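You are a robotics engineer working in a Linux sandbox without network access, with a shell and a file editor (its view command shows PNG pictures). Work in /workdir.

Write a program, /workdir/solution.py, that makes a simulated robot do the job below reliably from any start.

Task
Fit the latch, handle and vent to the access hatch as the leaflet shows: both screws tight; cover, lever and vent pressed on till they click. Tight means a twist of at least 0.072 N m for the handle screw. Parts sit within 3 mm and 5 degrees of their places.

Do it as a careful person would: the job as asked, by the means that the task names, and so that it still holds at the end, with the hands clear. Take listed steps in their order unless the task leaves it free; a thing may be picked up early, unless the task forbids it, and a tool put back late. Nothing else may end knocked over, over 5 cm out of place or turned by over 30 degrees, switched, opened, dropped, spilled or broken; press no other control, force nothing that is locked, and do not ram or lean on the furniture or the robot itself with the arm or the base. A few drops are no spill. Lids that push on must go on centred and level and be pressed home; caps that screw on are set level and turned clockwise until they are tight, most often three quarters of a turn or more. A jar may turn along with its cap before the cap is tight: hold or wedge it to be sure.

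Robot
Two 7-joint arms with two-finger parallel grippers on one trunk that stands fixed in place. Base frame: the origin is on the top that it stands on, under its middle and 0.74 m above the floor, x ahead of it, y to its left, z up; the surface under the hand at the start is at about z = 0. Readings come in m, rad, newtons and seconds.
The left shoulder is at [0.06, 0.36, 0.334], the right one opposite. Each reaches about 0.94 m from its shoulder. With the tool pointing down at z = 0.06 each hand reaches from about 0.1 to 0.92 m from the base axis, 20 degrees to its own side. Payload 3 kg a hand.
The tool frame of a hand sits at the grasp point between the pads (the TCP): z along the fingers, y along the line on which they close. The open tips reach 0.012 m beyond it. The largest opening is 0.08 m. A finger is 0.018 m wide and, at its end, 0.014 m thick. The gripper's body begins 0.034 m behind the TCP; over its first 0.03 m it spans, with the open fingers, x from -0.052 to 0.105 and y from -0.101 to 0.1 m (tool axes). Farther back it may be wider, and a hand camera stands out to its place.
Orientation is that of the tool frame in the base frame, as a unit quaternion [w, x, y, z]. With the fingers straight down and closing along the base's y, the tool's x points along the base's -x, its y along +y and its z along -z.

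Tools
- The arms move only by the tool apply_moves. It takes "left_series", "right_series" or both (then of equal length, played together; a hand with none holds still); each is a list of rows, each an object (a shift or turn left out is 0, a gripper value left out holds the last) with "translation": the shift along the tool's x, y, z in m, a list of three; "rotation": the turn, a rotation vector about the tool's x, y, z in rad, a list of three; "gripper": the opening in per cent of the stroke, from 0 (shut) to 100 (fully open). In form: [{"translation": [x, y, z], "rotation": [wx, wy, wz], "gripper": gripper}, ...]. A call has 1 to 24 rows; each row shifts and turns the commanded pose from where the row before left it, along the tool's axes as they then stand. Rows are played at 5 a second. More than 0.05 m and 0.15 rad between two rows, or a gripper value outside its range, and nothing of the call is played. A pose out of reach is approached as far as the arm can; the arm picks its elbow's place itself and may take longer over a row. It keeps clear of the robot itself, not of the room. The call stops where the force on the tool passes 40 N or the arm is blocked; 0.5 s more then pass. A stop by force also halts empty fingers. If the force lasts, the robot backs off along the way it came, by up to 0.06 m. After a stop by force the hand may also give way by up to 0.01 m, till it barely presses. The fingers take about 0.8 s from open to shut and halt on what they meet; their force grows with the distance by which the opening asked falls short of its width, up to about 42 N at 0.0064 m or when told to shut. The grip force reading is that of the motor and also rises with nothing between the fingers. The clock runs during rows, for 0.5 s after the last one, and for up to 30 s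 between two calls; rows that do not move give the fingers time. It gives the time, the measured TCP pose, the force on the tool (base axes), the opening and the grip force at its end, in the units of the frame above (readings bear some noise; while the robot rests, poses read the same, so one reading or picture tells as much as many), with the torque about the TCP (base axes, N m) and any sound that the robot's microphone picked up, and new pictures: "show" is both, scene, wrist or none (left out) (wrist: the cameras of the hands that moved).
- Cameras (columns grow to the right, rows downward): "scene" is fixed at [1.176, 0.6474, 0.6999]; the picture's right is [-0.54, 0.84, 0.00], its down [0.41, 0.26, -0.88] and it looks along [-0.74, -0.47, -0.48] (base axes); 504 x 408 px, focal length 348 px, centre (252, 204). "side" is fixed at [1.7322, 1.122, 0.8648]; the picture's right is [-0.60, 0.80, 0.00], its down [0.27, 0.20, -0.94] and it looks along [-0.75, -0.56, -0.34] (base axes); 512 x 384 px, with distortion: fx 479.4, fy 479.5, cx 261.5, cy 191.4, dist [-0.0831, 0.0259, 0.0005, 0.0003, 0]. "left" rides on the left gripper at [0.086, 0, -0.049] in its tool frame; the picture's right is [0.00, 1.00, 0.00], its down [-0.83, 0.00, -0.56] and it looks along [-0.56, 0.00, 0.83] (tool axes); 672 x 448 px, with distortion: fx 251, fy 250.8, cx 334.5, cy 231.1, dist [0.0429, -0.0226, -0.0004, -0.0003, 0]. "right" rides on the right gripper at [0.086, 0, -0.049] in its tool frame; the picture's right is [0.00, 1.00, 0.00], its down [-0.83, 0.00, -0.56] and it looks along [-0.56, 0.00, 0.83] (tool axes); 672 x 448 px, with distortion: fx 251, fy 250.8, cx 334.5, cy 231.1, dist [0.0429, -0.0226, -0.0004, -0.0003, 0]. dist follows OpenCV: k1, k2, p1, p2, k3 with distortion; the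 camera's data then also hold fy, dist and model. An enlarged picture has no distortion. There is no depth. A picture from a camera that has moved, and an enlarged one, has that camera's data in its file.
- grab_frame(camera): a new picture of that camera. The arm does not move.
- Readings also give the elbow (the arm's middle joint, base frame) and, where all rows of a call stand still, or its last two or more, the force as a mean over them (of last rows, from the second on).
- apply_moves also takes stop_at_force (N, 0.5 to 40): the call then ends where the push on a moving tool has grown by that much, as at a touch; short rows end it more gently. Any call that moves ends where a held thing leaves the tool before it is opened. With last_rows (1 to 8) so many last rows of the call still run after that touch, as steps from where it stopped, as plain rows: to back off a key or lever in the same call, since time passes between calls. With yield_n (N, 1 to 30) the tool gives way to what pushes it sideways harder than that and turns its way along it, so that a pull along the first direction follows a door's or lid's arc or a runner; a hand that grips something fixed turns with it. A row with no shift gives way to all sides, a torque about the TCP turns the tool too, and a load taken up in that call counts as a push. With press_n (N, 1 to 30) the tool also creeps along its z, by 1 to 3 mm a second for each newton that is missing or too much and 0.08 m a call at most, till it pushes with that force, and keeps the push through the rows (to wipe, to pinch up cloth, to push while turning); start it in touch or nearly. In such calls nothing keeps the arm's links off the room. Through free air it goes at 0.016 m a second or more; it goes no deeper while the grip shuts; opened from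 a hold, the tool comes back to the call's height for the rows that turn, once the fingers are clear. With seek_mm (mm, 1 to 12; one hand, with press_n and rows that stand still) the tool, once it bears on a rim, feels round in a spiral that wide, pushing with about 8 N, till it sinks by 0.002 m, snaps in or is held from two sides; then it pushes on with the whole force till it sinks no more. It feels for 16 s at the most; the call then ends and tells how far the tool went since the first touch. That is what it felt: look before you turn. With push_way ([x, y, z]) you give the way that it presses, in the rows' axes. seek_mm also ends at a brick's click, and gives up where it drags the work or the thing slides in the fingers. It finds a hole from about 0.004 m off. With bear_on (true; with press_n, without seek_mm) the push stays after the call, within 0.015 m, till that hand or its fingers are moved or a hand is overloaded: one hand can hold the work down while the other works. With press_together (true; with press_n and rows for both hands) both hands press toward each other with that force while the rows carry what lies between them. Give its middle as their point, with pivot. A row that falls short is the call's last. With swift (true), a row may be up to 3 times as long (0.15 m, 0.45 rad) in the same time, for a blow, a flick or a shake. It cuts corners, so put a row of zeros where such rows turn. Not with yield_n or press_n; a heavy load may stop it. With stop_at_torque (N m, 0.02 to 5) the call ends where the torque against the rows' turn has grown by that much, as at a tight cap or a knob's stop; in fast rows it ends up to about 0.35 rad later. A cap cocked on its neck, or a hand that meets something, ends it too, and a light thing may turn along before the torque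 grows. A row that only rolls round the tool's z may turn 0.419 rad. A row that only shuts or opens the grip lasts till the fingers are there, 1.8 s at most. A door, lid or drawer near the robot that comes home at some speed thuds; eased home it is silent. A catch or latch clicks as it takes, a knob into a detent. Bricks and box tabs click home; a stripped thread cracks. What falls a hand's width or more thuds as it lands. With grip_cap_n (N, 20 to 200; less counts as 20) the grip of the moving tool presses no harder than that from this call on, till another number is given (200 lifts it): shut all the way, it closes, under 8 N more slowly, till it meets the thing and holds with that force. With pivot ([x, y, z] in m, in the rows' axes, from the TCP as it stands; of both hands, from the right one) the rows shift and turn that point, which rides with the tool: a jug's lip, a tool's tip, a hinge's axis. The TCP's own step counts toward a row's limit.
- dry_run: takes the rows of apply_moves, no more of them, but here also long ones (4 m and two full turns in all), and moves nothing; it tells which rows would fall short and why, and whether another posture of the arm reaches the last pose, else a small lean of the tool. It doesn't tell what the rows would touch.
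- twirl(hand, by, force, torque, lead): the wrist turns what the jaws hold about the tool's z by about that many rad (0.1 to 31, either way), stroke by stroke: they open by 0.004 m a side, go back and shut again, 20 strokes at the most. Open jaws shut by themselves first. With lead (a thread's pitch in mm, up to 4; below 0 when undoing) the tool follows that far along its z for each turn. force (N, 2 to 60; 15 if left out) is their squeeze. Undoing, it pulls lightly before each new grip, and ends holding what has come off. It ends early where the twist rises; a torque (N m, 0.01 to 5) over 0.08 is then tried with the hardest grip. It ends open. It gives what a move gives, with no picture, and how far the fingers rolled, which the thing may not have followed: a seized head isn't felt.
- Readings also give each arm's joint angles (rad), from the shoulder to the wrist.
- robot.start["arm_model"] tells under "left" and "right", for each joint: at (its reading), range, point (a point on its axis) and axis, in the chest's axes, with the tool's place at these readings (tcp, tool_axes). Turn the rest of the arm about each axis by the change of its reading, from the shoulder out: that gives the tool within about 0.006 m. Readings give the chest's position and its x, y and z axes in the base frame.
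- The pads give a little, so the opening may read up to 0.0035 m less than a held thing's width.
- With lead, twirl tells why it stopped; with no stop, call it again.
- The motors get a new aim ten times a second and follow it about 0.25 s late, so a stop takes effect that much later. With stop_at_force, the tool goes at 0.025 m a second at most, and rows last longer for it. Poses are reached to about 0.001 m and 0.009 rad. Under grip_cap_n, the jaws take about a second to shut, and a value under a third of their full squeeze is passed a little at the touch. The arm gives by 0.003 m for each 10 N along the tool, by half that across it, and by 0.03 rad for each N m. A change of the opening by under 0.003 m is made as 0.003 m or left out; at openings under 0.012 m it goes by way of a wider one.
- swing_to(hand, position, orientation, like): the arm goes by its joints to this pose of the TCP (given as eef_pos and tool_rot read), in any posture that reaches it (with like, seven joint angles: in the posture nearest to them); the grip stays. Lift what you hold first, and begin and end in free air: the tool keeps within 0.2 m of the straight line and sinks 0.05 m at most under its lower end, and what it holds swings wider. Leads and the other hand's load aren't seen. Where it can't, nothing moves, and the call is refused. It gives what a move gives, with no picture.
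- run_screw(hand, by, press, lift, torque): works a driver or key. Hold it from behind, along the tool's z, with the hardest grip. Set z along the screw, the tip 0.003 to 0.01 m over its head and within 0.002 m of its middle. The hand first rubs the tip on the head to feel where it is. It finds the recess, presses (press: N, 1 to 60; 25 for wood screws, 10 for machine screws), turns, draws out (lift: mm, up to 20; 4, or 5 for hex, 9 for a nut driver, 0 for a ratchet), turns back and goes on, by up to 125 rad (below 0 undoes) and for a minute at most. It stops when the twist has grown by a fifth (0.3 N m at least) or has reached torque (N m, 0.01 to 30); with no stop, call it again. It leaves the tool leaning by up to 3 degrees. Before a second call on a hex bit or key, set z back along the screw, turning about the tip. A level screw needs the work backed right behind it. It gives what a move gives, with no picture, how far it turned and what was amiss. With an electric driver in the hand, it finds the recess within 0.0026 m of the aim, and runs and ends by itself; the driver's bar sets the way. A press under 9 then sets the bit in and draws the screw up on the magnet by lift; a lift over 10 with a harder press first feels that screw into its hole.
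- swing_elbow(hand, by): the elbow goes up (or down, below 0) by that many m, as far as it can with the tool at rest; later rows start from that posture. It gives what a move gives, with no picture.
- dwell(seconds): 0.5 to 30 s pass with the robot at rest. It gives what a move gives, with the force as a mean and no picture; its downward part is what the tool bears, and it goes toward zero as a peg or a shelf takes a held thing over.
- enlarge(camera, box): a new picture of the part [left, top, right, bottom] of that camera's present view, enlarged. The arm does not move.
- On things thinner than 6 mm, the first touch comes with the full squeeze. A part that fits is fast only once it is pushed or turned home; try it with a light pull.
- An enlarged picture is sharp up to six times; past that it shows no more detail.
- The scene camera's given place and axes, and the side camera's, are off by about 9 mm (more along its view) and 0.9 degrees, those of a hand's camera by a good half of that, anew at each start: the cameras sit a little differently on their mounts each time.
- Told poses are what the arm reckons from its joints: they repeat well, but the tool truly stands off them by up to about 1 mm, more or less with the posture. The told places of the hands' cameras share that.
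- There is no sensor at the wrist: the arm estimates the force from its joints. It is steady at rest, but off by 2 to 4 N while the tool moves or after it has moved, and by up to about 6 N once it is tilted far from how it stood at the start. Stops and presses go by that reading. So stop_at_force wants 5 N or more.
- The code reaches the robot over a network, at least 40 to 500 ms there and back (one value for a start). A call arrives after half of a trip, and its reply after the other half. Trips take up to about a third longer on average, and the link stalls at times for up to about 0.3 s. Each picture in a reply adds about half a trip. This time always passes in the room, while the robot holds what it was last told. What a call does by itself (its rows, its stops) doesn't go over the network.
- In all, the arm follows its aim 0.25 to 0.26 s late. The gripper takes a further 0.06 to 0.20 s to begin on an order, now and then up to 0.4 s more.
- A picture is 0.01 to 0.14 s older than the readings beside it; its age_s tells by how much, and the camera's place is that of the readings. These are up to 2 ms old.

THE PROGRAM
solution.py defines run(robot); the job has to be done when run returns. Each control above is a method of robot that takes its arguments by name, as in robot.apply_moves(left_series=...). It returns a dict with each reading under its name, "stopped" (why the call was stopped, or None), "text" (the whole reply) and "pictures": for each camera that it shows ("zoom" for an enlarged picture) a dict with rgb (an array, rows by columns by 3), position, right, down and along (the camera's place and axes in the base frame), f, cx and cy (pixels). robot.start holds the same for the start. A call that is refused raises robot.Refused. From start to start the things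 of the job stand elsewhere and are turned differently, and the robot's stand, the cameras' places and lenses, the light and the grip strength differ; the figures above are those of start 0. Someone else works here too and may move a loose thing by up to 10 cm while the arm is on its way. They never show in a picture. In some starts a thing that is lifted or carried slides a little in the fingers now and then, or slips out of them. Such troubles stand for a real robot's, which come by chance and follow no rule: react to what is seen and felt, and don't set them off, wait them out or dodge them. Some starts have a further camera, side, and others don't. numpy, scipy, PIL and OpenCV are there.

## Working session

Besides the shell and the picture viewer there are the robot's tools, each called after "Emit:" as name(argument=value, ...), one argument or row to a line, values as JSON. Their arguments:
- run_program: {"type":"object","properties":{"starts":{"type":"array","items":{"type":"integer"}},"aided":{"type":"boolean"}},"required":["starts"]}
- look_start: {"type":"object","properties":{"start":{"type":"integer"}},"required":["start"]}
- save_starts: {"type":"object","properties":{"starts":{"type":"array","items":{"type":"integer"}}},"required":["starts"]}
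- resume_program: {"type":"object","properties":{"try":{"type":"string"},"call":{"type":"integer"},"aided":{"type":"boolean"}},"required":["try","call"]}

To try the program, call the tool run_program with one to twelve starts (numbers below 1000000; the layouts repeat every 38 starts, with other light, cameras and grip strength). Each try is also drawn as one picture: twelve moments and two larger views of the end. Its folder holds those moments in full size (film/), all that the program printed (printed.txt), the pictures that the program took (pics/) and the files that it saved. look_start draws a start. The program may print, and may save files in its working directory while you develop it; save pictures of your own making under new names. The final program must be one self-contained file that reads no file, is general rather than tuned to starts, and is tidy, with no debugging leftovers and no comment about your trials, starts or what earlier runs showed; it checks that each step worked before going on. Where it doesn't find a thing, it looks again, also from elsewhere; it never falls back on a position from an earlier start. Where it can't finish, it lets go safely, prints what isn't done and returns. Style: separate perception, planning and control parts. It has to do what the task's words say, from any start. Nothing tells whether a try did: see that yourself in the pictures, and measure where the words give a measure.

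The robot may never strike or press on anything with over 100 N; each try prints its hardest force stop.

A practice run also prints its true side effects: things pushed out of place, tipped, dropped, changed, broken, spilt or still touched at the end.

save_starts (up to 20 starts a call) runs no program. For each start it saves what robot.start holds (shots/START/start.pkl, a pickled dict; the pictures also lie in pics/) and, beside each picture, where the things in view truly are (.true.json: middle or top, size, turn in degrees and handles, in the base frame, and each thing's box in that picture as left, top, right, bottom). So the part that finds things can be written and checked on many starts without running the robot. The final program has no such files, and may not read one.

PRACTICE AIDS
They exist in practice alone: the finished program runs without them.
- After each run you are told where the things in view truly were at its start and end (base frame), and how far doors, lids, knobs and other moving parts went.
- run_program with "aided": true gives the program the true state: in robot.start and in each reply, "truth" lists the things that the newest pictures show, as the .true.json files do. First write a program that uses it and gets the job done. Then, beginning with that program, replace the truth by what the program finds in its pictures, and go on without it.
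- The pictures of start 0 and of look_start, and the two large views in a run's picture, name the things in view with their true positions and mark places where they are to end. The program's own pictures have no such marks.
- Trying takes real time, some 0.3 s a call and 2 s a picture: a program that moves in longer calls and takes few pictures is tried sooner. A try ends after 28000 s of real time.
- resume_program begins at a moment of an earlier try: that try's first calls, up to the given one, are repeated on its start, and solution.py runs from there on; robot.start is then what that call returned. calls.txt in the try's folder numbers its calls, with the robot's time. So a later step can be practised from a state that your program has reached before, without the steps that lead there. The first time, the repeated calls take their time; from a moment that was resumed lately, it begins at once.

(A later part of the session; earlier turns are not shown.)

```bash
cd /workdir; cat src/f_choices.py src/g_control.py
```

```text
# ======================================================================================
# Planning: views and grasps
# ======================================================================================

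def downward(yaw, pitch=0.0):
    """The tool pointing down with its camera facing along yaw; pitch turns the camera downward."""
    return rotations(EZ, yaw) @ rotations(EY, pitch) @ np.diag([-1.0, 1.0, -1.0])


def cheapest(space, now, options, limit=12):
    """Of options (cost, poses, anything), the best that the arm can reach: total cost, posture, option."""
    best, reached = (np.inf, None, None), 0
    for option in sorted(options, key=lambda option: option[0]):
        if option[0] >= best[0] or reached >= limit:
            break
        posture, cost = space.best_posture(now, *option[1])
        reached += posture is not None
        if option[0] + cost < best[0]:
            best = option[0] + cost, posture, option
    return best


def plan_view(hand, points, distance, slant=28 * DEG, earlier=(), azimuth=None, without=()):
    """A tool pose and posture that show the points well, and from another side than earlier eyes did."""
    space, solids, middle = hand.space(), hand.world.solids(without), points.mean(0)
    offset = place_of(hand.told_mount)
    options = []
    for around, lean, scale in itertools.product(np.arange(16) * math.pi / 8, (0, -14 * DEG, 14 * DEG), (1, 1.4, 1.9)):
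        way = bearing(around, slant + lean)
        eye = middle + way * distance * scale
        cost = 5 * hidden(points, eye, solids).mean() + abs(lean) + 1.5 * (scale - 1)
        cost += sum(4 * max(0.0, 0.8 - angle_between(way, other - middle)) for other in earlier)
        cost += 0 if azimuth is None else 2 * abs(wrap(around - azimuth))
        rotation = downward(around + math.pi, max(0.0, 26 * DEG - slant - lean) + min(0.0, 45 * DEG - slant - lean))
        pose = frame(eye - rotation @ offset, rotation)
        options.append((cost + 0.2 * difference(pose, hand.pose)[1], [pose]))
    free = space.gaps([option[1][0] for option in options]) > Space.FREE + 5 * MM
    _, posture, option = cheapest(space, hand.joints, itertools.compress(options, free))
    if posture is None:
        raise Trouble("there is no place to look from")
    return option[1][0], posture


def plan_rest(hand):
    """A pose high over the arm's own foot, out of the other arm's way."""
    side = np.sign(hand.arm.shoulder[1])
    return frame(hand.arm.shoulder + (0.27, 0.14 * side, 0.17), downward(0.5 * side))


class Grasps:
    """Ways to hold a part: tool poses in its frame, the points pinched, the widths there and costs."""

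    TIP = 12 * MM

    def __init__(self, rows):
        self.poses, self.points, self.widths, self.costs = (np.array(column) for column in zip(*rows))


@functools.lru_cache(maxsize=None)
def grasps_of(kind):
    """All the ways to hold a kind of part in which only the pads touch it."""
    rows, own = [], Solids(kind.shape.solids)
    for rank, (point, axis, width, past) in enumerate(kind.pinches):
        spots = [(0, depth) for depth in np.linspace(3 * MM, Grasps.TIP - past, 7 if past < 9 * MM else 1)]
        spots += [(side * 4.5 * MM, depth * MM) for side in (-1, 1) for depth in (5, 8.4) if 0 < past < 9 * MM]
        poses, costs = [], []
        for sign, angle, (across, depth) in itertools.product((1, -1), np.arange(48) * 7.5 * DEG, spots):
            rotation = rotations(axis, angle) @ axes_from(-EZ if axis[2] == 0 else EX, sign * axis)
            shallow = (depth - 3 * MM) / max(Grasps.TIP - past - 3 * MM, 1 * MM)
            poses.append(frame(point - rotation @ (across, 0, depth), rotation))
            costs.append(0.3 * rank + 0.8 * shallow ** 2 + 40 * abs(across))
        gaps = own.gaps(hand_solids(round(width / MM + 3)), poses)
        clear = (gaps[:, 4:].min(1) > 1 * MM) & (gaps[:, :4].min(1) > 0.8 * MM)
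        rows += [(poses[i], point, width, costs[i]) for i in np.nonzero(clear)[0]]
    return Grasps(rows)


Reach = collections.namedtuple("Reach", "cost grasp held opening tool out over")


class Access:
    """The ways in which a hand can get at a part that is at some pose, to take it or to leave it there.

    Empty, the hand comes from "out" or goes there; with the part it passes through "over".
    The part travels the given way for its last stretch. With a nudge, a turn about the vertical
    and a shift toward one finger, the hand stands off by so much and the closing fingers move the part.
    """

    def __init__(self, hand, kind, pose, play, without=(), way=-0.03 * EZ, grasps=None, wanted=True, nudge=(0, 0)):
        self.hand, self.kind, self.pose, self.way, self.without = hand, kind, pose, way, without
        self.grasps = grasps = grasps or grasps_of(kind)
        self.part, self.solved, self.is_nudged = Solids(kind.shape.placed(pose)), {}, any(nudge)
        copies = pose @ np.array(kind.symmetries)
        upward = np.einsum("ci,gij->gcj", copies[:, 2, :3], grasps.poses[:, :3, :3])
        lean, roll = np.arccos(-upward[..., 2].clip(-1, 1)), np.arcsin(np.abs(upward[..., 1]).clip(0, 1))
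        possible = (lean < 62 * DEG) & (roll < (8 if kind.is_round else 40) * DEG) & np.reshape(wanted, (-1, 1))
        self.grasp, self.copy = np.nonzero(possible)
        self.costs = 0.6 * (lean[possible] / (30 * DEG)) ** 2 + 2 * roll[possible]
        self.tools = copies[self.copy] @ grasps.poses[self.grasp]
        room = play + 2 * abs(nudge[1]) + min(2 * kind.radius, 0.06) * math.sin(abs(nudge[0]))
        self.openings = np.minimum(grasps.widths[self.grasp] + room, hand.FULL_OPENING)
        if self.is_nudged:
            points = np.einsum("nij,nj->ni", copies[self.copy, :3, :3], grasps.points[self.grasp]) + copies[self.copy, :3, 3]
            self.tools[:, :3, 3] -= points
            self.tools = turn(EZ, nudge[0]) @ self.tools
            self.tools[:, :3, 3] += points + unit(self.tools[:, :3, 1] * (1, 1, 0)) * nudge[1]
        self.obstacles = hand.world.obstacles(hand.side, without)
        for opening in set(self.openings):
            these = np.nonzero(self.openings == opening)[0]
            self.costs[these] += self.tightness(opening, self.tools[these])
        self.priors = np.full(len(grasps.costs), np.inf)
        np.minimum.at(self.priors, self.grasp, self.costs)

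    def tightness(self, opening, tools):
        fingers = hand_solids(round(opening / MM))
        gaps = self.obstacles.gaps(fingers, tools, 8 * MM, 0.0) - Space.BODY_MARGIN
        tips, body = gaps[:, :4].min(1), gaps[:, 4:].min(1)
        free = (tips > 0.5 * MM) & (body > 0)
        if self.is_nudged and free.any():
            free[free] = self.part.gaps(fingers, tools[free], 2 * MM).min(1) > 1.5 * MM
        return np.where(free, 0.4 * np.maximum(1 - tips / (2 * MM), 0) + 0.5 * np.maximum(1 - body / (6 * MM), 0), np.inf)

    def way_out(self, space, tool):
        """The poses by which the empty hand gets clear: straight up, or first back along the fingers."""
        for back in (0, 0.025, 0.045, 0.08):
            turning = tool @ shift(z=-back)
            poses = [blend(tool, turning, share) for share in np.linspace(0, 1, 7)[1:-1]]
            poses += [moved(turning, EZ * height) for height in np.arange(0, 0.25, 0.01)]
            gaps = np.minimum(space.hand_gaps(poses), self.part.gaps(space.hand, poses).min(1))
            free = np.nonzero(gaps[8:] > Space.FREE + 4 * MM)[0]
            if len(free) and gaps[:8 + free[0]].min() > 0:
                return [turning, poses[8 + free[0]]] if back else [poses[8 + free[0]]]
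        return None

    def way_over(self, space, tool):
        """The poses by which the hand gets clear with the part. It may brush what the part lay against."""
        start = moved(tool, -self.way)
        upright = self.way[2] < 0
        for back in (0, 0.025, 0.045, 0.08) if upright else (0,):
            lifted = tool if back else start
            turning = moved(lifted, EZ * 3 * MM) @ shift(z=-back) if back else start
            over = space.lifted(turning)
            if over is not None:
                poses = [blend(a, b, share) for a, b in ((tool, turning), (turning, over)) for share in np.arange(1, 9) / 8]
                brushing = self.obstacles.gaps(space.carried, [tool, *poses]).min(1)
                if space.hand_gaps(poses).min() > -0.5 * MM and brushing.min() > min(brushing[0], 0) - 2 * MM:
                    return [turning, over]
        return None

    def reach(self, row):
        hand, index, tool = self.hand, self.grasp[row], self.tools[row]
        empty = Space(hand.world, hand.arm, self.openings[row], None, self.without)
        held = inverse(self.grasps.poses[index]) @ inverse(self.kind.symmetries[self.copy[row]])
        loaded = Space(hand.world, hand.arm, self.grasps.widths[index], (self.kind, held), self.without)
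        if not len(empty.postures(tool)[0]) or self.is_nudged and loaded.gaps([tool])[0] < -1.5 * MM:
            return None
        out = self.way_out(empty, tool)
        over = out and self.way_over(loaded, tool)
        if not over:
            return None
        cost = self.costs[row] + empty.best_posture(hand.joints, *out[::-1], tool, *over)[1]
        return Reach(cost, index, held, self.openings[row], tool, out, over) if cost < np.inf else None

    def solve(self, index):
        """The best reach with one of the grasps, or None."""
        if index not in self.solved:
            rows, best = np.nonzero((self.grasp == index) & (self.costs < np.inf))[0], None
            priors = self.costs[rows] + [0.3 * difference(self.tools[row], self.hand.pose)[1] for row in rows]
            for prior, row in sorted(zip(priors, rows)):
                if best is not None and prior >= best.cost:
                    break
                reach = self.reach(row)
                best = reach if best is None or reach and reach.cost < best.cost else best
            self.solved[index] = best
        return self.solved[index]


def best_transfer(*accesses, patience=40):
    """The cost and the reaches of the best grasp that serves at all the places, or None."""
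    grasps = accesses[0].grasps
    priors = grasps.costs + sum(access.priors for access in accesses)
    best, found = None, 0
    for _ in range(patience):
        index = np.argmin(priors)
        if priors[index] == np.inf or best is not None and (priors[index] > best[0] - 0.5 or found > 5):
            break
        reaches = list(itertools.takewhile(bool, (access.solve(index) for access in accesses)))
        alike = np.einsum("gij,ij->g", grasps.poses[:, :3, :3], grasps.poses[index, :3, :3]) > 2.9
        priors[alike] += 0.05 if len(reaches) == len(accesses) else 0.4
        priors[index] = np.inf
        if len(reaches) == len(accesses):
            found += 1
            cost = grasps.costs[index] + sum(reach.cost for reach in reaches)
            best = (cost, *reaches) if best is None or cost < best[0] else best
    return best


def nudges(kind, pose):
    """The nudges that the part will follow, the smallest first."""
    turns = {SCREW: 45, LEVER: 15}.get(kind, 0 if kind.is_round else 30)
    pairs = itertools.product(np.arange(-turns, turns + 1, 15) * DEG, np.array([-30, -20, -10, 0, 10, 20, 30]) * MM)
    return sorted(pairs, key=lambda nudge: abs(nudge[0]) + 25 * abs(nudge[1]))


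# ======================================================================================
# Control: one arm with its gripper and camera
# ======================================================================================

class Hand:
    FULL_OPENING = 0.08
    CAMERA_AXES = axes_from((-0.5623, 0, 0.8269), (-0.8269, 0, -0.5623))

    def __init__(self, robot, side, world):
        self.robot, self.side, self.world = robot, side, world
        self.arm = Arm(robot.start, side)
        self.load = None
        self.held = None
        self.read(robot.start)
        self.aim = self.pose
        first = robot.start["pictures"][side]
        self.lens = Picture(first)
        self.told_mount = frame(apply(inverse(self.pose), first["position"]), self.CAMERA_AXES)
        self.mount = np.eye(4)
        self.calibrated = False

    def read(self, reply):
        w, x, y, z = reply[f"{self.side}_tool_rot"]
        self.pose = frame(reply[f"{self.side}_eef_pos"], Rotation.from_quat([x, y, z, w]).as_matrix())
        self.joints = np.array(reply[f"{self.side}_joint angles"])
        self.opening = reply[f"{self.side}_finger_gap"]
        self.force = np.array(reply[f"{self.side}_wrist_force"])
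        centres = self.arm.spheres(self.arm.links(self.joints[None]))[0]
        self.world.arms[self.side] = ([(True, frame(c), np.full(3, r + 0.02)) for c, r in zip(centres, self.arm.radii)]
                                      + [(False, self.pose @ shift(0.025, 0, -0.08), np.array([0.11, 0.13, 0.12]))])
        return reply

    def space(self, opening=None, without=()):
        return Space(self.world, self.arm, self.opening if opening is None else opening, self.load, without)

    def camera_at(self, pose):
        return pose @ self.told_mount @ self.mount

    def go(self, pose, posture=None):
        """Swings through free air to the pose."""
        space = self.space()
        if posture is None:
            posture = space.best_posture(self.joints, pose)[0]
        route = None if posture is None else space.route(self.joints, posture)
        if route is None:
            raise Trouble("there is no free way for the arm")
        for joints in route[:-1]:
            self.swing(self.arm.forward(joints), joints)
        self.swing(pose, route[-1])

    def swing(self, pose, joints, halvings=2):
        x, y, z, w = Rotation.from_matrix(pose[:3, :3]).as_quat()
        try:
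            reply = self.read(self.robot.swing_to(hand=self.side, position=pose[:3, 3].tolist(),
                                                  orientation=[w, x, y, z], like=joints.tolist()))
        except self.robot.Refused as refusal:
            if not halvings:
                raise Trouble(f"a swing was refused ({refusal})") from None
            half_way = (self.joints + joints) / 2
            self.swing(self.arm.forward(half_way), half_way, halvings - 1)
            return self.swing(pose, joints, halvings - 1)
        self.settle(pose, reply)
        if reply["stopped"] or difference(self.pose, pose)[0] > 5 * MM:
            raise Trouble(f"a swing did not arrive ({reply['stopped']})")

    def settle(self, wanted, reply):
        """Keeps track of the pose that the motors aim at."""
        distance, angle = difference(self.pose, wanted)
        self.aim = self.pose if reply["stopped"] or distance > 8 * MM or angle > 0.1 else wanted

    def play(self, rows, **options):
        return self.read(self.robot.apply_moves(**{f"{self.side}_series": rows}, **options))

    def glide(self, *poses, step=15 * MM, **options):
        """Moves along straight lines through the poses, by at most a step per row."""
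        path = [self.aim]
        for pose in poses:
            distance, angle = difference(path[-1], pose)
            count = max(1, math.ceil(max(distance / step, angle / min(8 * step, 0.14))))
            path += [blend(path[-1], pose, (i + 1) / count) for i in range(count)]
        for first in range(0, len(path) - 1, 24):
            part = path[first:first + 25]
            steps = [inverse(a) @ b for a, b in zip(part, part[1:])]
            reply = self.play([{"translation": s[:3, 3].tolist(), "rotation": vector_of(s[:3, :3]).tolist()}
                               for s in steps], **options)
            self.settle(part[-1], reply)
            if reply["stopped"]:
                break
        return reply

    def set_opening(self, opening, **options):
        return self.play([{"gripper": float(np.clip(100 * opening / self.FULL_OPENING, 0, 100))}], **options)

    def zoom(self, points, margin=0.0):
        """An enlarged picture of the part of the view that holds the points."""
        pixels, depth = self.lens.project(np.array(points), self.camera_at(self.pose))
        low, high = np.clip([pixels.min(0), pixels.max(0)], 0, self.lens.size)
        half = (high - low) / 2 + margin * self.lens.focal / depth.min()
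        half = self.lens.size / 2 * np.clip((2 * half / self.lens.size).max(), 1 / 6, 1)
        middle = np.clip((low + high) / 2, half, self.lens.size - half)
        reply = self.robot.enlarge(camera=self.side, box=[*(middle - half).tolist(), *(middle + half).tolist()])
        picture = Picture(reply["pictures"]["zoom"], self.mount)
        self.pose = picture.tool = picture.told @ inverse(self.told_mount)
        picture.in_the_way = hand_shape(self.opening).placed(self.pose)[:9]
        return picture
```

```bash
cd /workdir; cat src/c_perception.py
```

```text
# ======================================================================================
# Perception: pictures and model matching
# ======================================================================================

class Picture:
    """A picture without distortion. Its true place is the told one times the mount's error."""

    def __init__(self, data, mount=None):
        self.rgb = np.ascontiguousarray(data["rgb"])
        self.focal, self.centre = data["f"], np.array([data["cx"], data["cy"]])
        if "dist" in data:
            matrix = np.array([[data["f"], 0, data["cx"]], [0, data["fy"], data["cy"]], [0, 0, 1]])
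            plain = np.array([[data["f"], 0, data["cx"]], [0, data["f"], data["cy"]], [0, 0, 1]])
            self.rgb = cv2.undistort(self.rgb, matrix, np.array(data["dist"], float), None, plain)
        self.centre = self.centre - 0.5
        axes = Rotation.from_matrix(np.column_stack([data["right"], data["down"], data["along"]])).as_matrix()
        self.told = frame(data["position"], axes)
        self.mount = np.eye(4) if mount is None else mount
        self.size = np.array(self.rgb.shape[1::-1])
        self.in_the_way = []
        self.tones = cv2.GaussianBlur(tones_of(self.rgb), (0, 0), 0.7)

    @property
    def pose(self):
        return self.told @ self.mount

    def edges(self):
        return edge_pixels(self)

    def project(self, points, pose=None):
        local = apply(inverse(self.pose if pose is None else pose), points)
        depth = np.maximum(local[..., 2], 1e-3)
        return self.centre + self.focal * local[..., :2] / depth[..., None], depth

    def shows(self, pixels, margin=3):
        return np.all((pixels > margin) & (pixels < self.size - 1 - margin), -1)

    def ray(self, pixels):
        pixels = np.asarray(pixels, float)
        local = np.concatenate([(pixels - self.centre) / self.focal, np.ones(pixels.shape[:-1] + (1,))], -1)
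        return unit(local) @ self.pose[:3, :3].T


def tones_of(rgb):
    """Brightness and two hues on a logarithmic scale, so that steps do not depend on the light."""
    log = np.log(rgb.astype(np.float32) + 12)
    mixing = np.array([[0.3, 0.5, 0.2], [1, 0, -1], [-0.5, 1, -0.5]], np.float32)
    return log @ mixing.T


def sample(image, pixels):
    """The image's values at an array of pixels (..., 2)."""
    shape = pixels.shape[:-1]
    points = pixels.reshape(-1, 2).astype(np.float32)
    width = 1024
    padded = np.zeros((-(-max(len(points), 1) // width) * width, 2), np.float32)
    padded[:len(points)] = points
    values = cv2.remap(image, padded.reshape(-1, width, 2), None, cv2.INTER_LINEAR, borderMode=cv2.BORDER_REPLICATE)
    return values.reshape((-1,) + image.shape[2:])[:len(points)].reshape(shape + image.shape[2:])


def hidden(points, eye, solids, grow=0.0):
    """Which points are hidden from the eye. Unless it is grown, a solid does not hide what lies in it."""
    blocked = np.zeros(len(points), bool)
    if not len(points):
        return blocked
    middle = points.mean(0)
    spread = np.linalg.norm(points - middle, axis=1).max()
    sight = eye - middle
    for is_round, pose, half in solids:
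        offset = pose[:3, 3] - middle
        nearest = np.clip(offset @ sight / (sight @ sight), 0, 1) * sight
        if np.linalg.norm(offset - nearest) > spread + np.linalg.norm(half) + grow:
            continue
        start = (points - pose[:3, 3]) @ pose[:3, :3]
        way = (eye - points) @ pose[:3, :3]
        way[np.abs(way) < 1e-9] = 1e-9
        size = half + grow
        ends = np.sort([(-size - start) / way, (size - start) / way], 0)
        enter, leave = ends[0].max(1), ends[1].min(1)
        if is_round:
            a, b = np.sum(way[:, :2] ** 2, 1), np.sum(start[:, :2] * way[:, :2], 1)
            root = np.sqrt(np.maximum(b * b - a * (np.sum(start[:, :2] ** 2, 1) - size[0] ** 2), 0))
            enter, leave = np.maximum(enter, (-b - root) / a), np.minimum(leave, (-b + root) / a)
        crossing = (enter < leave) & (leave > 0) & (enter < 1)
        blocked |= crossing if grow else crossing & ~is_inside(is_round, half + 0.3 * MM, start)
    return blocked


def visible_edges(shape, eye):
    """The edge points seen from an eye in the shape's frame: points, tangents, darker sides, weights."""
    points, tangents, first, second, darker, radius = shape.columns()
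    sight = unit(eye - points)
    facing_first, facing_second = np.sum(sight * first, 1), np.sum(sight * second, 1)
    outline = facing_first * facing_second < 0
    across = unit(np.cross(tangents, sight))
    across *= np.sign(np.sum(across * (first + second), 1))[:, None]
    points = points + radius[:, None] * np.where(outline[:, None], across, unit(first + second))
    crease = np.select([radius < 1.1 * MM, radius < 2.2 * MM], [1.0, 0.3], 0.0)
    weights = np.where(outline, 1.0, crease * (facing_first > 0.12) * (facing_second > 0))
    weights = weights * np.linalg.norm(np.cross(tangents, sight), axis=1)
    keep = weights > 0.05
    keep[keep] = ~hidden(points[keep], eye, shape.solids)
    return points[keep], tangents[keep], darker[keep], weights[keep]


class EdgeMatches:
    """For each edge point of a shape that a picture shows, the picture's edges near it."""

    FAINT = 0.022

    def __init__(self, picture, camera, shape, pose, reach, blockers):
        eye = camera[:3, 3]
        points, tangents, darker, weights = visible_edges(shape, apply(inverse(pose), eye))
        points, tangents, darker = apply(pose, points), tangents @ pose[:3, :3].T, darker @ pose[:3, :3].T
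        pixels, depth = picture.project(points, camera)
        keep = picture.shows(pixels)
        keep[keep] = ~hidden(points[keep], eye, blockers, -0.5 * MM)
        keep[keep] = ~hidden(points[keep], eye, picture.in_the_way, 0.8 * MM)
        self.share = weights[keep].sum() / max(weights.sum(), 1e-9)
        self.points, self.weights, self.pixels = points[keep], weights[keep], pixels[keep]
        self.scale = picture.focal / (np.median(depth[keep]) if keep.any() else 1.0)
        along = unit(picture.project(self.points + tangents[keep] * 1e-4, camera)[0] - self.pixels)
        self.normals = along[:, ::-1] * (-1, 1)
        toward_dark = picture.project(self.points + darker[keep] * 1e-4, camera)[0] - self.pixels
        polarity = np.sign(np.sum(toward_dark * self.normals, 1)) * np.any(darker[keep] != 0, 1)
        axial = -np.sum(self.normals * (self.pixels - picture.centre), 1) / picture.focal
        self.slopes = np.column_stack([self.normals, axial]) @ camera[:3, :3].T * (picture.focal / depth[keep])[:, None]
        self.find_edges(picture, along, polarity, max(reach * self.scale, 3.0),
                        np.clip(shape.spacing * self.scale / 4, 0.7, 3.0))

    def find_edges(self, picture, along, polarity, reach, width):
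        steps = np.arange(-math.ceil(reach) - 2, math.ceil(reach) + 3, dtype=float)
        lines = self.pixels[:, None] + steps[:, None] * self.normals[:, None]
        profile = sum(sample(picture.tones, lines + side * width * along[:, None]) for side in (-1, 0, 1)) / 3
        slope = (profile[:, 2:] - profile[:, :-2]) / 2
        strength = np.linalg.norm(slope, axis=2)
        strength[slope[:, :, 0] * polarity[:, None] > 0] = 0
        before, peak, after = strength[:, :-2], strength[:, 1:-1], strength[:, 2:]
        is_peak = (peak > before) & (peak >= after) & picture.shows(lines[:, 2:-2], 1)
        self.offsets = steps[2:-2] + np.where(is_peak, (before - after) / np.minimum(
            2 * (before + after - 2 * peak), -1e-9), 0)
        self.strength = np.where(is_peak, peak, 0)
        self.belief = self.strength ** 2 / (self.strength ** 2 + self.FAINT ** 2)

    def pull(self, expected, blur):
        """Where each point's edge most likely lies, and how sure that is."""
        near = self.belief * np.exp(-0.5 * ((self.offsets - expected[:, None]) / blur) ** 2)
        votes = near * np.sqrt(self.strength) + 1e-12
        best = near.max(1)
        return np.sum(votes * self.offsets, 1) / votes.sum(1), best / (best + 0.15)

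    def support(self, blur):
        """The weighted count of the points that have an edge at their place, and of all points."""
        best = np.max(self.belief * np.exp(-0.5 * (self.offsets / blur) ** 2), 1)
        return float(best @ self.weights), float(self.weights.sum())


def twist_slopes(matches, pivot):
    """How the matches' pixels move with a shift and a turn about the pivot, in the pivot's axes."""
    axes = pivot[:3, :3]
    return np.hstack([matches.slopes @ axes, np.cross(matches.points - pivot[:3, 3], matches.slopes) @ axes])


def twisted(pivot, twist):
    """The motion that a twist about the pivot stands for."""
    return pivot @ frame(twist[:3], rotation_of(twist[3:])) @ inverse(pivot)


def spread(x, y, z, roll, pitch, yaw):
    """How far a pose may be off: three shifts in millimetres and three turns in degrees."""
    return np.maximum([x * MM, y * MM, z * MM, roll * DEG, pitch * DEG, yaw * DEG], 1e-6)


class Fit:
    """Refines a shape's pose on pictures, and with mount_spread also the error of the camera's mount.

    The pose moves about the pivot, as far as its spread allows. Each place from which the
    pictures were taken may be off by what the arm's readings are.
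    """

    ARM_ERROR = spread(0.4, 0.4, 0.4, 0.05, 0.05, 0.05)
    FINEST = 0.15 * MM

    def __init__(self, pictures, shape, pose, pose_spread, reach, blockers=(), pivot=None, mount_spread=None):
        self.pictures, self.shape, self.blockers, self.first_pose = pictures, shape, blockers, pose
        self.pivot = frame(apply(pose, shape.corners().mean(0))) if pivot is None else pivot
        places = [tuple(np.round(p.told[:3, 3] / (3 * MM))) for p in pictures]
        self.stations = [sorted(set(places)).index(place) for place in places]
        count = len(set(places))
        spreads = [pose_spread, np.full(6, 1e-6) if mount_spread is None else mount_spread]
        self.stiffness = np.concatenate(spreads + [self.ARM_ERROR if count > 1 else np.full(6, 1e-6)] * count) ** -2.0
        self.state = np.zeros(len(self.stiffness))
        self.information = np.diag(self.stiffness)
        while reach > 0.5 * MM:
            self.improve(reach, reach / 2.5)
            reach /= 2.5
        self.improve(0.5 * MM, 0.4 * MM)
        final = self.matches(1 * MM)
        counts = np.array([m.support(max(1.0, 0.35 * MM * m.scale)) for m in final])
        self.score = counts[:, 0].sum() / max(counts[:, 1].sum(), 8)
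        self.share = max(m.share for m in final)
        self.merit = self.score * min(1.0, 0.4 + self.share)

    @property
    def pose(self):
        return twisted(self.pivot, self.state[:6]) @ self.first_pose

    @property
    def mount_change(self):
        return twisted(np.eye(4), self.state[6:12])

    def camera(self, index):
        own = self.state[12 + 6 * self.stations[index]:][:6]
        return self.pictures[index].pose @ self.mount_change @ twisted(np.eye(4), own)

    def matches(self, reach):
        return [EdgeMatches(p, self.camera(i), self.shape, self.pose, reach, self.blockers)
                for i, p in enumerate(self.pictures)]

    def improve(self, reach, next_reach):
        matches = self.matches(reach)
        slopes = []
        for i, m in enumerate(matches):
            rows = np.zeros((len(m.points), len(self.state)))
            rows[:, :6] = twist_slopes(m, moved(self.pivot, self.pivot[:3, :3] @ self.state[:3]))
            rows[:, 6:12] = rows[:, 12 + 6 * self.stations[i]:][:, :6] = -twist_slopes(m, self.camera(i))
            slopes.append(rows)
        step = np.zeros(len(self.state))
        for blur in np.geomspace(reach / 2, max(next_reach / 2.5, self.FINEST), 5):
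            self.information, pull = np.diag(self.stiffness), -self.stiffness * self.state
            for m, rows in zip(matches, slopes):
                width = max(blur * m.scale, 1.0)
                target, sure = m.pull(rows @ step, width)
                weights = sure * m.weights * min(1.0, 120 / max(m.weights.sum(), 1)) / (0.6 * width) ** 2
                self.information += rows.T @ (rows * weights[:, None])
                pull += rows.T @ (weights * target)
            step = np.linalg.solve(self.information, pull)
        self.state += step
```

```bash
cd /workdir; cat src/c_search.py
```

```text
# ======================================================================================
# Perception: searching the bench
# ======================================================================================

def edge_pixels(picture):
    """The pixels on edges, with a second pixel further along the edge, and how plain each edge is."""
    across, down = (cv2.Sobel(picture.tones, cv2.CV_32F, *order, scale=1 / 8) for order in ((1, 0), (0, 1)))
    xx, yy, xy = np.sum(across * across, 2), np.sum(down * down, 2), np.sum(across * down, 2)
    strength = np.sqrt((xx + yy) / 2 + np.hypot((xx - yy) / 2, xy))
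    rows, columns = np.nonzero(strength > 0.014)
    angles = np.arctan2(2 * xy[rows, columns], (xx - yy)[rows, columns]) / 2
    pixels, normals = np.column_stack([columns, rows]), np.column_stack([np.cos(angles), np.sin(angles)])
    peak = strength[rows, columns]
    keep = (peak >= sample(strength, pixels + normals)) & (peak > sample(strength, pixels - normals))
    keep &= picture.shows(pixels)
    return pixels[keep], (pixels + normals[:, ::-1] * (-1, 1))[keep], (peak ** 2 / (peak ** 2 + 0.045 ** 2))[keep]


def unexplained_edges(picture, known):
    """The picture's edge pixels without those that belong to the known shapes at their poses."""
    pixels, further, belief = picture.edges
    drawn = np.zeros((*picture.size[::-1], 2), np.float32)
    for shape, pose in known:
        points, tangents, _, _ = visible_edges(shape, apply(inverse(pose), place_of(picture.pose)))
        (starts, depth), (ends, _) = (picture.project(apply(pose, points + side * shape.spacing * tangents))
                                      for side in (-0.6, 0.6))
        for i in np.nonzero(picture.shows(starts, -20))[0]:
            cv2.line(drawn, starts[i].round().astype(int), ends[i].round().astype(int),
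                     unit(ends[i] - starts[i]).tolist(), max(3, round(2.5 * MM * picture.focal / depth[i])))
    keep = np.abs(np.sum(drawn[pixels[:, 1], pixels[:, 0]] * (further - pixels), 1)) < 0.95
    return pixels[keep], further[keep], belief[keep]


def outline_of(solid):
    shape = Shape()
    shape.solids = [solid]
    return shape.corners()


class EdgeMap:
    """The edges of several pictures laid onto level planes over a patch, sorted by their direction.

    Edges at a plane's height fall together in all pictures. The patch is given in the origin's axes.
    """

    DIRECTIONS = 8
    LAYER = 4 * MM

    def __init__(self, pictures, origin, patch, cell, known=()):
        self.pictures, self.origin, self.cell = pictures, origin, cell
        self.known = [solid for shape, pose in known for solid in shape.placed(pose)]
        self.edges = [unexplained_edges(picture, known) for picture in pictures]
        self.low = np.array(patch[0], float)
        self.size = np.ceil((patch[1] - self.low) / cell).astype(int) + 1
        self.grid = np.stack(np.meshgrid(*(np.arange(n) for n in self.size)), -1) * cell + self.low
        self.layers = {}

    def cells(self, picture, directions, height):
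        """Where rays from the camera meet the plane."""
        eye = apply(inverse(self.origin), place_of(picture.pose))
        ways = directions @ self.origin[:3, :3]
        return (eye[:2] + ways[:, :2] * (height - eye[2]) / np.minimum(ways[:, 2:], -0.05) - self.low) / self.cell

    def seen(self, picture, height):
        """Which cells of the plane a picture shows."""
        def paint(directions, value):
            hull = cv2.convexHull(self.cells(picture, directions, height).astype(np.float32))
            cv2.fillConvexPoly(mask, np.round(hull * 8).astype(np.int32), value, shift=3)

        mask = np.zeros(self.size[::-1], np.uint8)
        paint(picture.ray(np.array([(0, 0), (1, 0), (1, 1), (0, 1)]) * (picture.size - 9) + 4), 1)
        for solid in [*self.known, *picture.in_the_way]:
            corners = outline_of(solid)
            if corners[:, 2].max() > height + 1 * MM:
                corners[:, 2] = np.maximum(corners[:, 2], height)
                paint(unit(corners - place_of(picture.pose)), 0)
        return cv2.erode(mask, np.ones((3, 3), np.uint8))

    def layer(self, index):
        if index not in self.layers:
            height = index * self.LAYER
            total = np.zeros((*self.size[::-1], self.DIRECTIONS), np.float32)
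            count = np.zeros(self.size[::-1], np.float32)
            for picture, (pixels, further, belief) in zip(self.pictures, self.edges):
                mask = self.seen(picture, height)
                x, y, w, h = cv2.boundingRect(mask)
                if w * h:
                    at, to = (self.cells(picture, picture.ray(p), height) - (x, y) for p in (pixels, further))
                    keep = np.all((at > 0) & (at < (w - 1, h - 1)), 1)
                    angles = np.arctan2(*(to - at)[keep].T[::-1]) * self.DIRECTIONS / math.pi
                    columns, rows = np.round(at[keep]).astype(int).T
                    found = np.zeros((h, w, self.DIRECTIONS), np.float32)
                    for near in (np.floor(angles), np.floor(angles) + 1):
                        np.maximum.at(found, (rows, columns, near.astype(int) % self.DIRECTIONS),
                                      (belief[keep] * np.minimum(2 - 2 * np.abs(angles - near), 1)).astype(np.float32))
                    found = 0.3 * found + 0.7 * cv2.dilate(found, np.ones((3, 3), np.uint8))
                    total[y:y + h, x:x + w] += found * mask[y:y + h, x:x + w, None]
                    count += mask
            mean = total / (count[..., None] + 0.4)
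            clutter = cv2.blur(mean.mean(2), (9, 9))
            self.layers[index] = np.ascontiguousarray((mean - clutter[..., None]).transpose(2, 0, 1))
        return self.layers[index]

    def scores(self, points, tangents, weights):
        """How well edge points match the map, for each cell that their origin may lie over."""
        scores = np.zeros(self.size[::-1], np.float32)
        directions = np.round(np.arctan2(tangents[:, 1], tangents[:, 0]) * self.DIRECTIONS / math.pi).astype(int)
        steps = np.round(points / (self.cell, self.cell, self.LAYER)).astype(int)
        w, h = self.size
        for (x, y, z), direction, weight in zip(steps, directions % self.DIRECTIONS, weights / weights.sum()):
            into = scores[max(-y, 0):h - max(y, 0), max(-x, 0):w - max(x, 0)]
            cv2.scaleAdd(self.layer(z)[direction, max(y, 0):h + min(y, 0), max(x, 0):w + min(x, 0)], weight, into, into)
        return scores

    def search(self, shape, pose, yaws, allowed, count=1, most=48):
        """The best places of a shape that lies like the pose over the origin, turned by any of the yaws."""
        points, tangents, _, weights = visible_edges(shape, apply(inverse(pose), (0.01, 0.02, 3)))
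        chosen = np.unique(np.linspace(0, len(points) - 1, most).round().astype(int))
        points, tangents, weights = apply(pose, points[chosen]), tangents[chosen] @ pose[:3, :3].T, weights[chosen]
        best, best_yaw = np.full(self.size[::-1], -1, np.float32), np.zeros(self.size[::-1], np.float32)
        for yaw in yaws:
            rotation = rotations(EZ, yaw)
            scores = self.scores(points @ rotation.T, tangents @ rotation.T, weights)
            best_yaw[scores > best] = yaw
            np.maximum(best, scores, out=best)
        return self.peaks(best, best_yaw, pose, allowed, count)

    def peaks(self, best, best_yaw, pose, allowed, count):
        best, found = np.where(allowed, best, np.float32(-1)), []
        for _ in range(count):
            _, score, _, cell = cv2.minMaxLoc(best)
            x, y = self.low + np.array(cell) * self.cell
            found.append((score, self.origin @ flat(x, y, 0, best_yaw[cell[::-1]]) @ pose))
            cv2.circle(best, cell, round(14 * MM / self.cell), -1, -1)
        return found

    def spots(self, height):
        """How much each cell of a plane stands out from its surroundings, in all pictures that show it."""
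        total, count = np.zeros((2, *self.size[::-1]), np.float32)
        width = 2 * round(13 * MM / self.cell) + 1
        for picture in self.pictures:
            mask = self.seen(picture, height)
            x, y, w, h = cv2.boundingRect(mask)
            if w * h:
                points = np.dstack([self.grid[y:y + h, x:x + w], np.full((h, w), height)])
                tones = sample(picture.tones, picture.project(apply(self.origin, points))[0])
                levels = np.clip((tones - (2, -1, -1)) * (70, 110, 110), 0, 255)
                step = (levels - cv2.medianBlur(levels.astype(np.uint8), width)) / (70, 110, 110)
                contrast = np.clip(-step[..., 1] / 0.3, 0, 0.75) + np.clip(np.abs(step[..., 0]) / 0.9, 0, 0.6)
                total[y:y + h, x:x + w] += np.minimum(contrast, 1) * mask[y:y + h, x:x + w]
                count += mask
        return total / (count + 0.3)

    def search_screws(self, level, allowed, count):
        """The best places of spots that look like a screw lying at that level."""
        spots = cv2.GaussianBlur(self.spots(level + 3 * MM), (0, 0), 0.6 * MM / self.cell)
        lying = SCREW.lying(SCREW.ups[0], 0, 0, 0, level)
        axis = unit(lying[:3, 2] * (1, 1, 0))
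        basis = np.array([axis, np.cross(EZ, axis)]) * MM

        def mean_at(rotation, places):
            steps = np.round(np.array(places) @ basis @ rotation.T / self.cell).astype(int) + margin
            return sum(padded[y:y + self.size[1], x:x + self.size[0]] for x, y, _ in steps) / len(places)

        margin = round(22 * MM / self.cell)
        padded = np.pad(spots, margin)
        best, best_yaw = np.full((2, *self.size[::-1]), -1, np.float32)
        for yaw in np.arange(36) * 10 * DEG:
            rotation = rotations(EZ, yaw)
            inner = [mean_at(rotation, [(x + dx, 0) for dx in (-2.5, 0, 2.5)]) for x in (-8.5, 0, 8)]
            head = mean_at(rotation, [(10.5, -3.2), (10.5, 3.2)]) - mean_at(rotation, [(-10.5, -3.6), (-10.5, 3.6)])
            ends = [mean_at(rotation, [(side * x, y) for x in (17, 19) for y in (-1, 1)]) for side in (-1, 1)]
            sides = [mean_at(rotation, [(x, side * 7.5) for x in (-11, -6, -1, 4)]) for side in (-1, 1)]
            scores = (0.5 * np.min(inner, 0) + 0.5 * np.mean(inner, 0) + 0.2 * head
                      - 0.7 * np.max(ends, 0) - 0.35 * sum(sides))
            best_yaw[scores > best] = yaw
            np.maximum(best, scores, out=best)
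        return self.peaks(best, best_yaw, lying, allowed, count)


def yellow_places(picture):
    """Where the yellow blobs of a picture would be if they were the driver's grip, with their sizes."""
    tones, eye = picture.tones, place_of(picture.pose)
    yellow = ((tones[..., 1] - np.median(tones[..., 1]) > 0.75) & (tones[..., 2] > 0.3)).astype(np.uint8)
    _, _, boxes, centres = cv2.connectedComponentsWithStats(cv2.morphologyEx(yellow, cv2.MORPH_CLOSE, np.ones((5, 5))))
    for area, ray in zip(boxes[1:, cv2.CC_STAT_AREA], picture.ray(centres[1:])):
        distance = (0.17 - eye[2]) / min(ray[2], -0.2)
        size = area * (distance / picture.focal) ** 2 * (ray @ picture.pose[:3, 2]) ** 3
        if area > 40 and 600 * MM ** 2 < size < 8000 * MM ** 2:
            yield area, eye + ray * distance


def find_bench(picture, near):
    """The score and the pose of the holders, with the driver near a place."""
    edges = EdgeMap([picture], shift(near[0], near[1]), np.array([[-0.5, -0.5], [0.5, 0.5]]), 4 * MM)
    return edges.search(LANDMARKS, np.eye(4), np.arange(180) * 2 * DEG, np.linalg.norm(edges.grid, axis=-1) < 0.07,
                        most=150)[0]


def refine_bench(pictures, bench, known):
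    edges = EdgeMap(pictures, bench, np.array([[-0.12, -0.1], [0.16, 0.28]]), 2 * MM, known)
    _, pose = edges.search(HOLDERS, np.eye(4), np.arange(-6, 6, 0.7) * DEG, np.linalg.norm(edges.grid, axis=-1) < 0.05,
                           most=200)[0]
    return Fit(pictures, HOLDERS, pose, spread(3, 3, 0, 0, 0, 1), 3 * MM, edges.known)


MOUNT_SPREAD = spread(4, 4, 9, 0.5, 0.5, 0.5)


def find_hatch(pictures, bench, patch, known):
    """The best fit of the hatch, for a camera whose mount may still be off."""
    edges = EdgeMap(pictures, bench, patch, 4 * MM, known)
    _, pose = edges.search(HATCH.shape, np.eye(4), np.arange(180) * 2 * DEG, True, most=120)[0]
    return max((Fit(pictures, HATCH.shape, pose @ turn(EZ, half), spread(8, 8, 0, 0, 0, 3), reach, edges.known,
                    mount_spread=MOUNT_SPREAD) for half in (0, math.pi) for reach in (16 * MM, 30 * MM)),
               key=lambda fit: fit.score)


def calibrate(far, near, mount, hatch, blockers):
    """Sets the mount that the pictures share so that all of them agree on the hatch. Gives the last fit."""
    best, random = (None, None), np.random.default_rng(1)
    for attempt in range(8):
        mount[:] = mount if attempt == 0 else twisted(np.eye(4), random.normal(0, MOUNT_SPREAD * (attempt > 1)))
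        pose = hatch
        for pictures, reach in ((far, 25), (far, 10), (far + near, 6), (far + near, 2)):
            fit = Fit(pictures, HATCH.shape, pose, spread(5, 5, 0, 0, 0, 2), reach * MM, blockers,
                      mount_spread=MOUNT_SPREAD)
            mount[:], pose = mount @ fit.mount_change, fit.pose
        if best[0] is None or fit.score > best[0].score:
            best = fit, mount.copy()
        if fit.score > 0.82:
            break
    mount[:] = best[1]
    return best[0]


def best_fit(pictures, shape, poses, pose_spread, reach, blockers, restarts=0, pivot=None):
    """The best fit from any of the poses, tried again from near the best one so many times."""
    def fit_from(pose):
        points = apply(pose, shape.corners())
        showing = [picture for picture in pictures if picture.shows(picture.project(points)[0]).mean() > 0.25]
        return Fit(showing or pictures, shape, pose, pose_spread, reach, blockers, pivot)

    best, random = max(map(fit_from, poses), key=lambda fit: fit.merit), np.random.default_rng(1)
    for attempt in range(restarts):
        twist = random.normal(0, 0.6 * pose_spread) * (attempt > 0)
        best = max(best, fit_from(twisted(best.pivot, twist) @ best.pose), key=lambda fit: fit.merit)
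    return best


def attitudes(kind, thorough):
    """The ways a part may lie: its upward side, how high it is propped up, and whether it rests flat."""
    if kind is LEVER:
        rolled = [rotations(EX, roll * DEG) @ rotations(EY, pitch * DEG) @ EZ
                  for pitch in (0, -13, 13) for roll in (0, 65, 90, 115, 180, -65, -90, -115)]
        return ([(up, 0, False) for up in rolled] + [(up, 12 * MM, False) for up in rolled[:8]]
                + [(up, sunk * MM, False) for up in rolled[::8] for sunk in (-14, -28)])
    found = [(up, 0, True) for up in kind.ups[:None if thorough else 1]]
    if thorough and kind is not SCREW:
        arounds = [0] if kind.is_round else np.arange(0, 360 / kind.turns, 45) * DEG
        found += [(bearing(around, slant * DEG), 0, False) for around in arounds for slant in (15, 30, 50, 75, 130, 155)]
    return found


def search_part(kind, pictures, bench, patch, known, levels, thorough):
    """Fits of the part at the likeliest places in a patch of the bench, the best first.

    Each level is a height and a test of the places at which a part can lie at that height.
    """
    cell = 1 * MM if kind is SCREW else np.clip(kind.radius / 18, 1.5 * MM, 3 * MM)
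    edges, found = EdgeMap(pictures, bench, patch, cell, known), []
    places = apply(bench, np.dstack([edges.grid, np.zeros(edges.size[::-1])]))
    for height, can_lie in levels:
        allowed = can_lie(places)
        if kind is SCREW:
            found += [(score, pose, True) for score, pose in edges.search_screws(height, allowed, 4)]
            continue
        for up, raised, is_flat in attitudes(kind, thorough):
            period = 2 * math.pi / (kind.turns if abs(up[2]) == 1 else 1)
            yaws = [0] if kind.is_round and abs(up[2]) == 1 else np.arange(0, period, 1.6 * cell / kind.radius)
            found += [(score, pose, is_flat) for score, pose in edges.search(
                kind.shape, kind.lying(up, 0, 0, 0, height + raised), yaws, allowed, 2 if is_flat else 1)]
    fits = []
    for score, pose, is_flat in sorted(found, key=lambda item: -item[0])[:12]:
        if score > (0.35 if kind is SCREW else 0.2):
            fit = best_fit(pictures, kind.shape, [pose], LYING_SPREAD if is_flat else PROPPED_SPREAD,
                           (3 if is_flat else 8) * MM, edges.known)
            fit.is_flat, fit.merit = is_flat, fit.merit + (score - 0.6 if kind is SCREW else 0.03 * is_flat)
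            fits.append(fit)
    return sorted(fits, key=lambda fit: -fit.merit)


LYING_SPREAD = spread(2, 2, 0.2, 0.3, 0.3, 4)
PROPPED_SPREAD = spread(5, 5, 5, 14, 14, 7)
```

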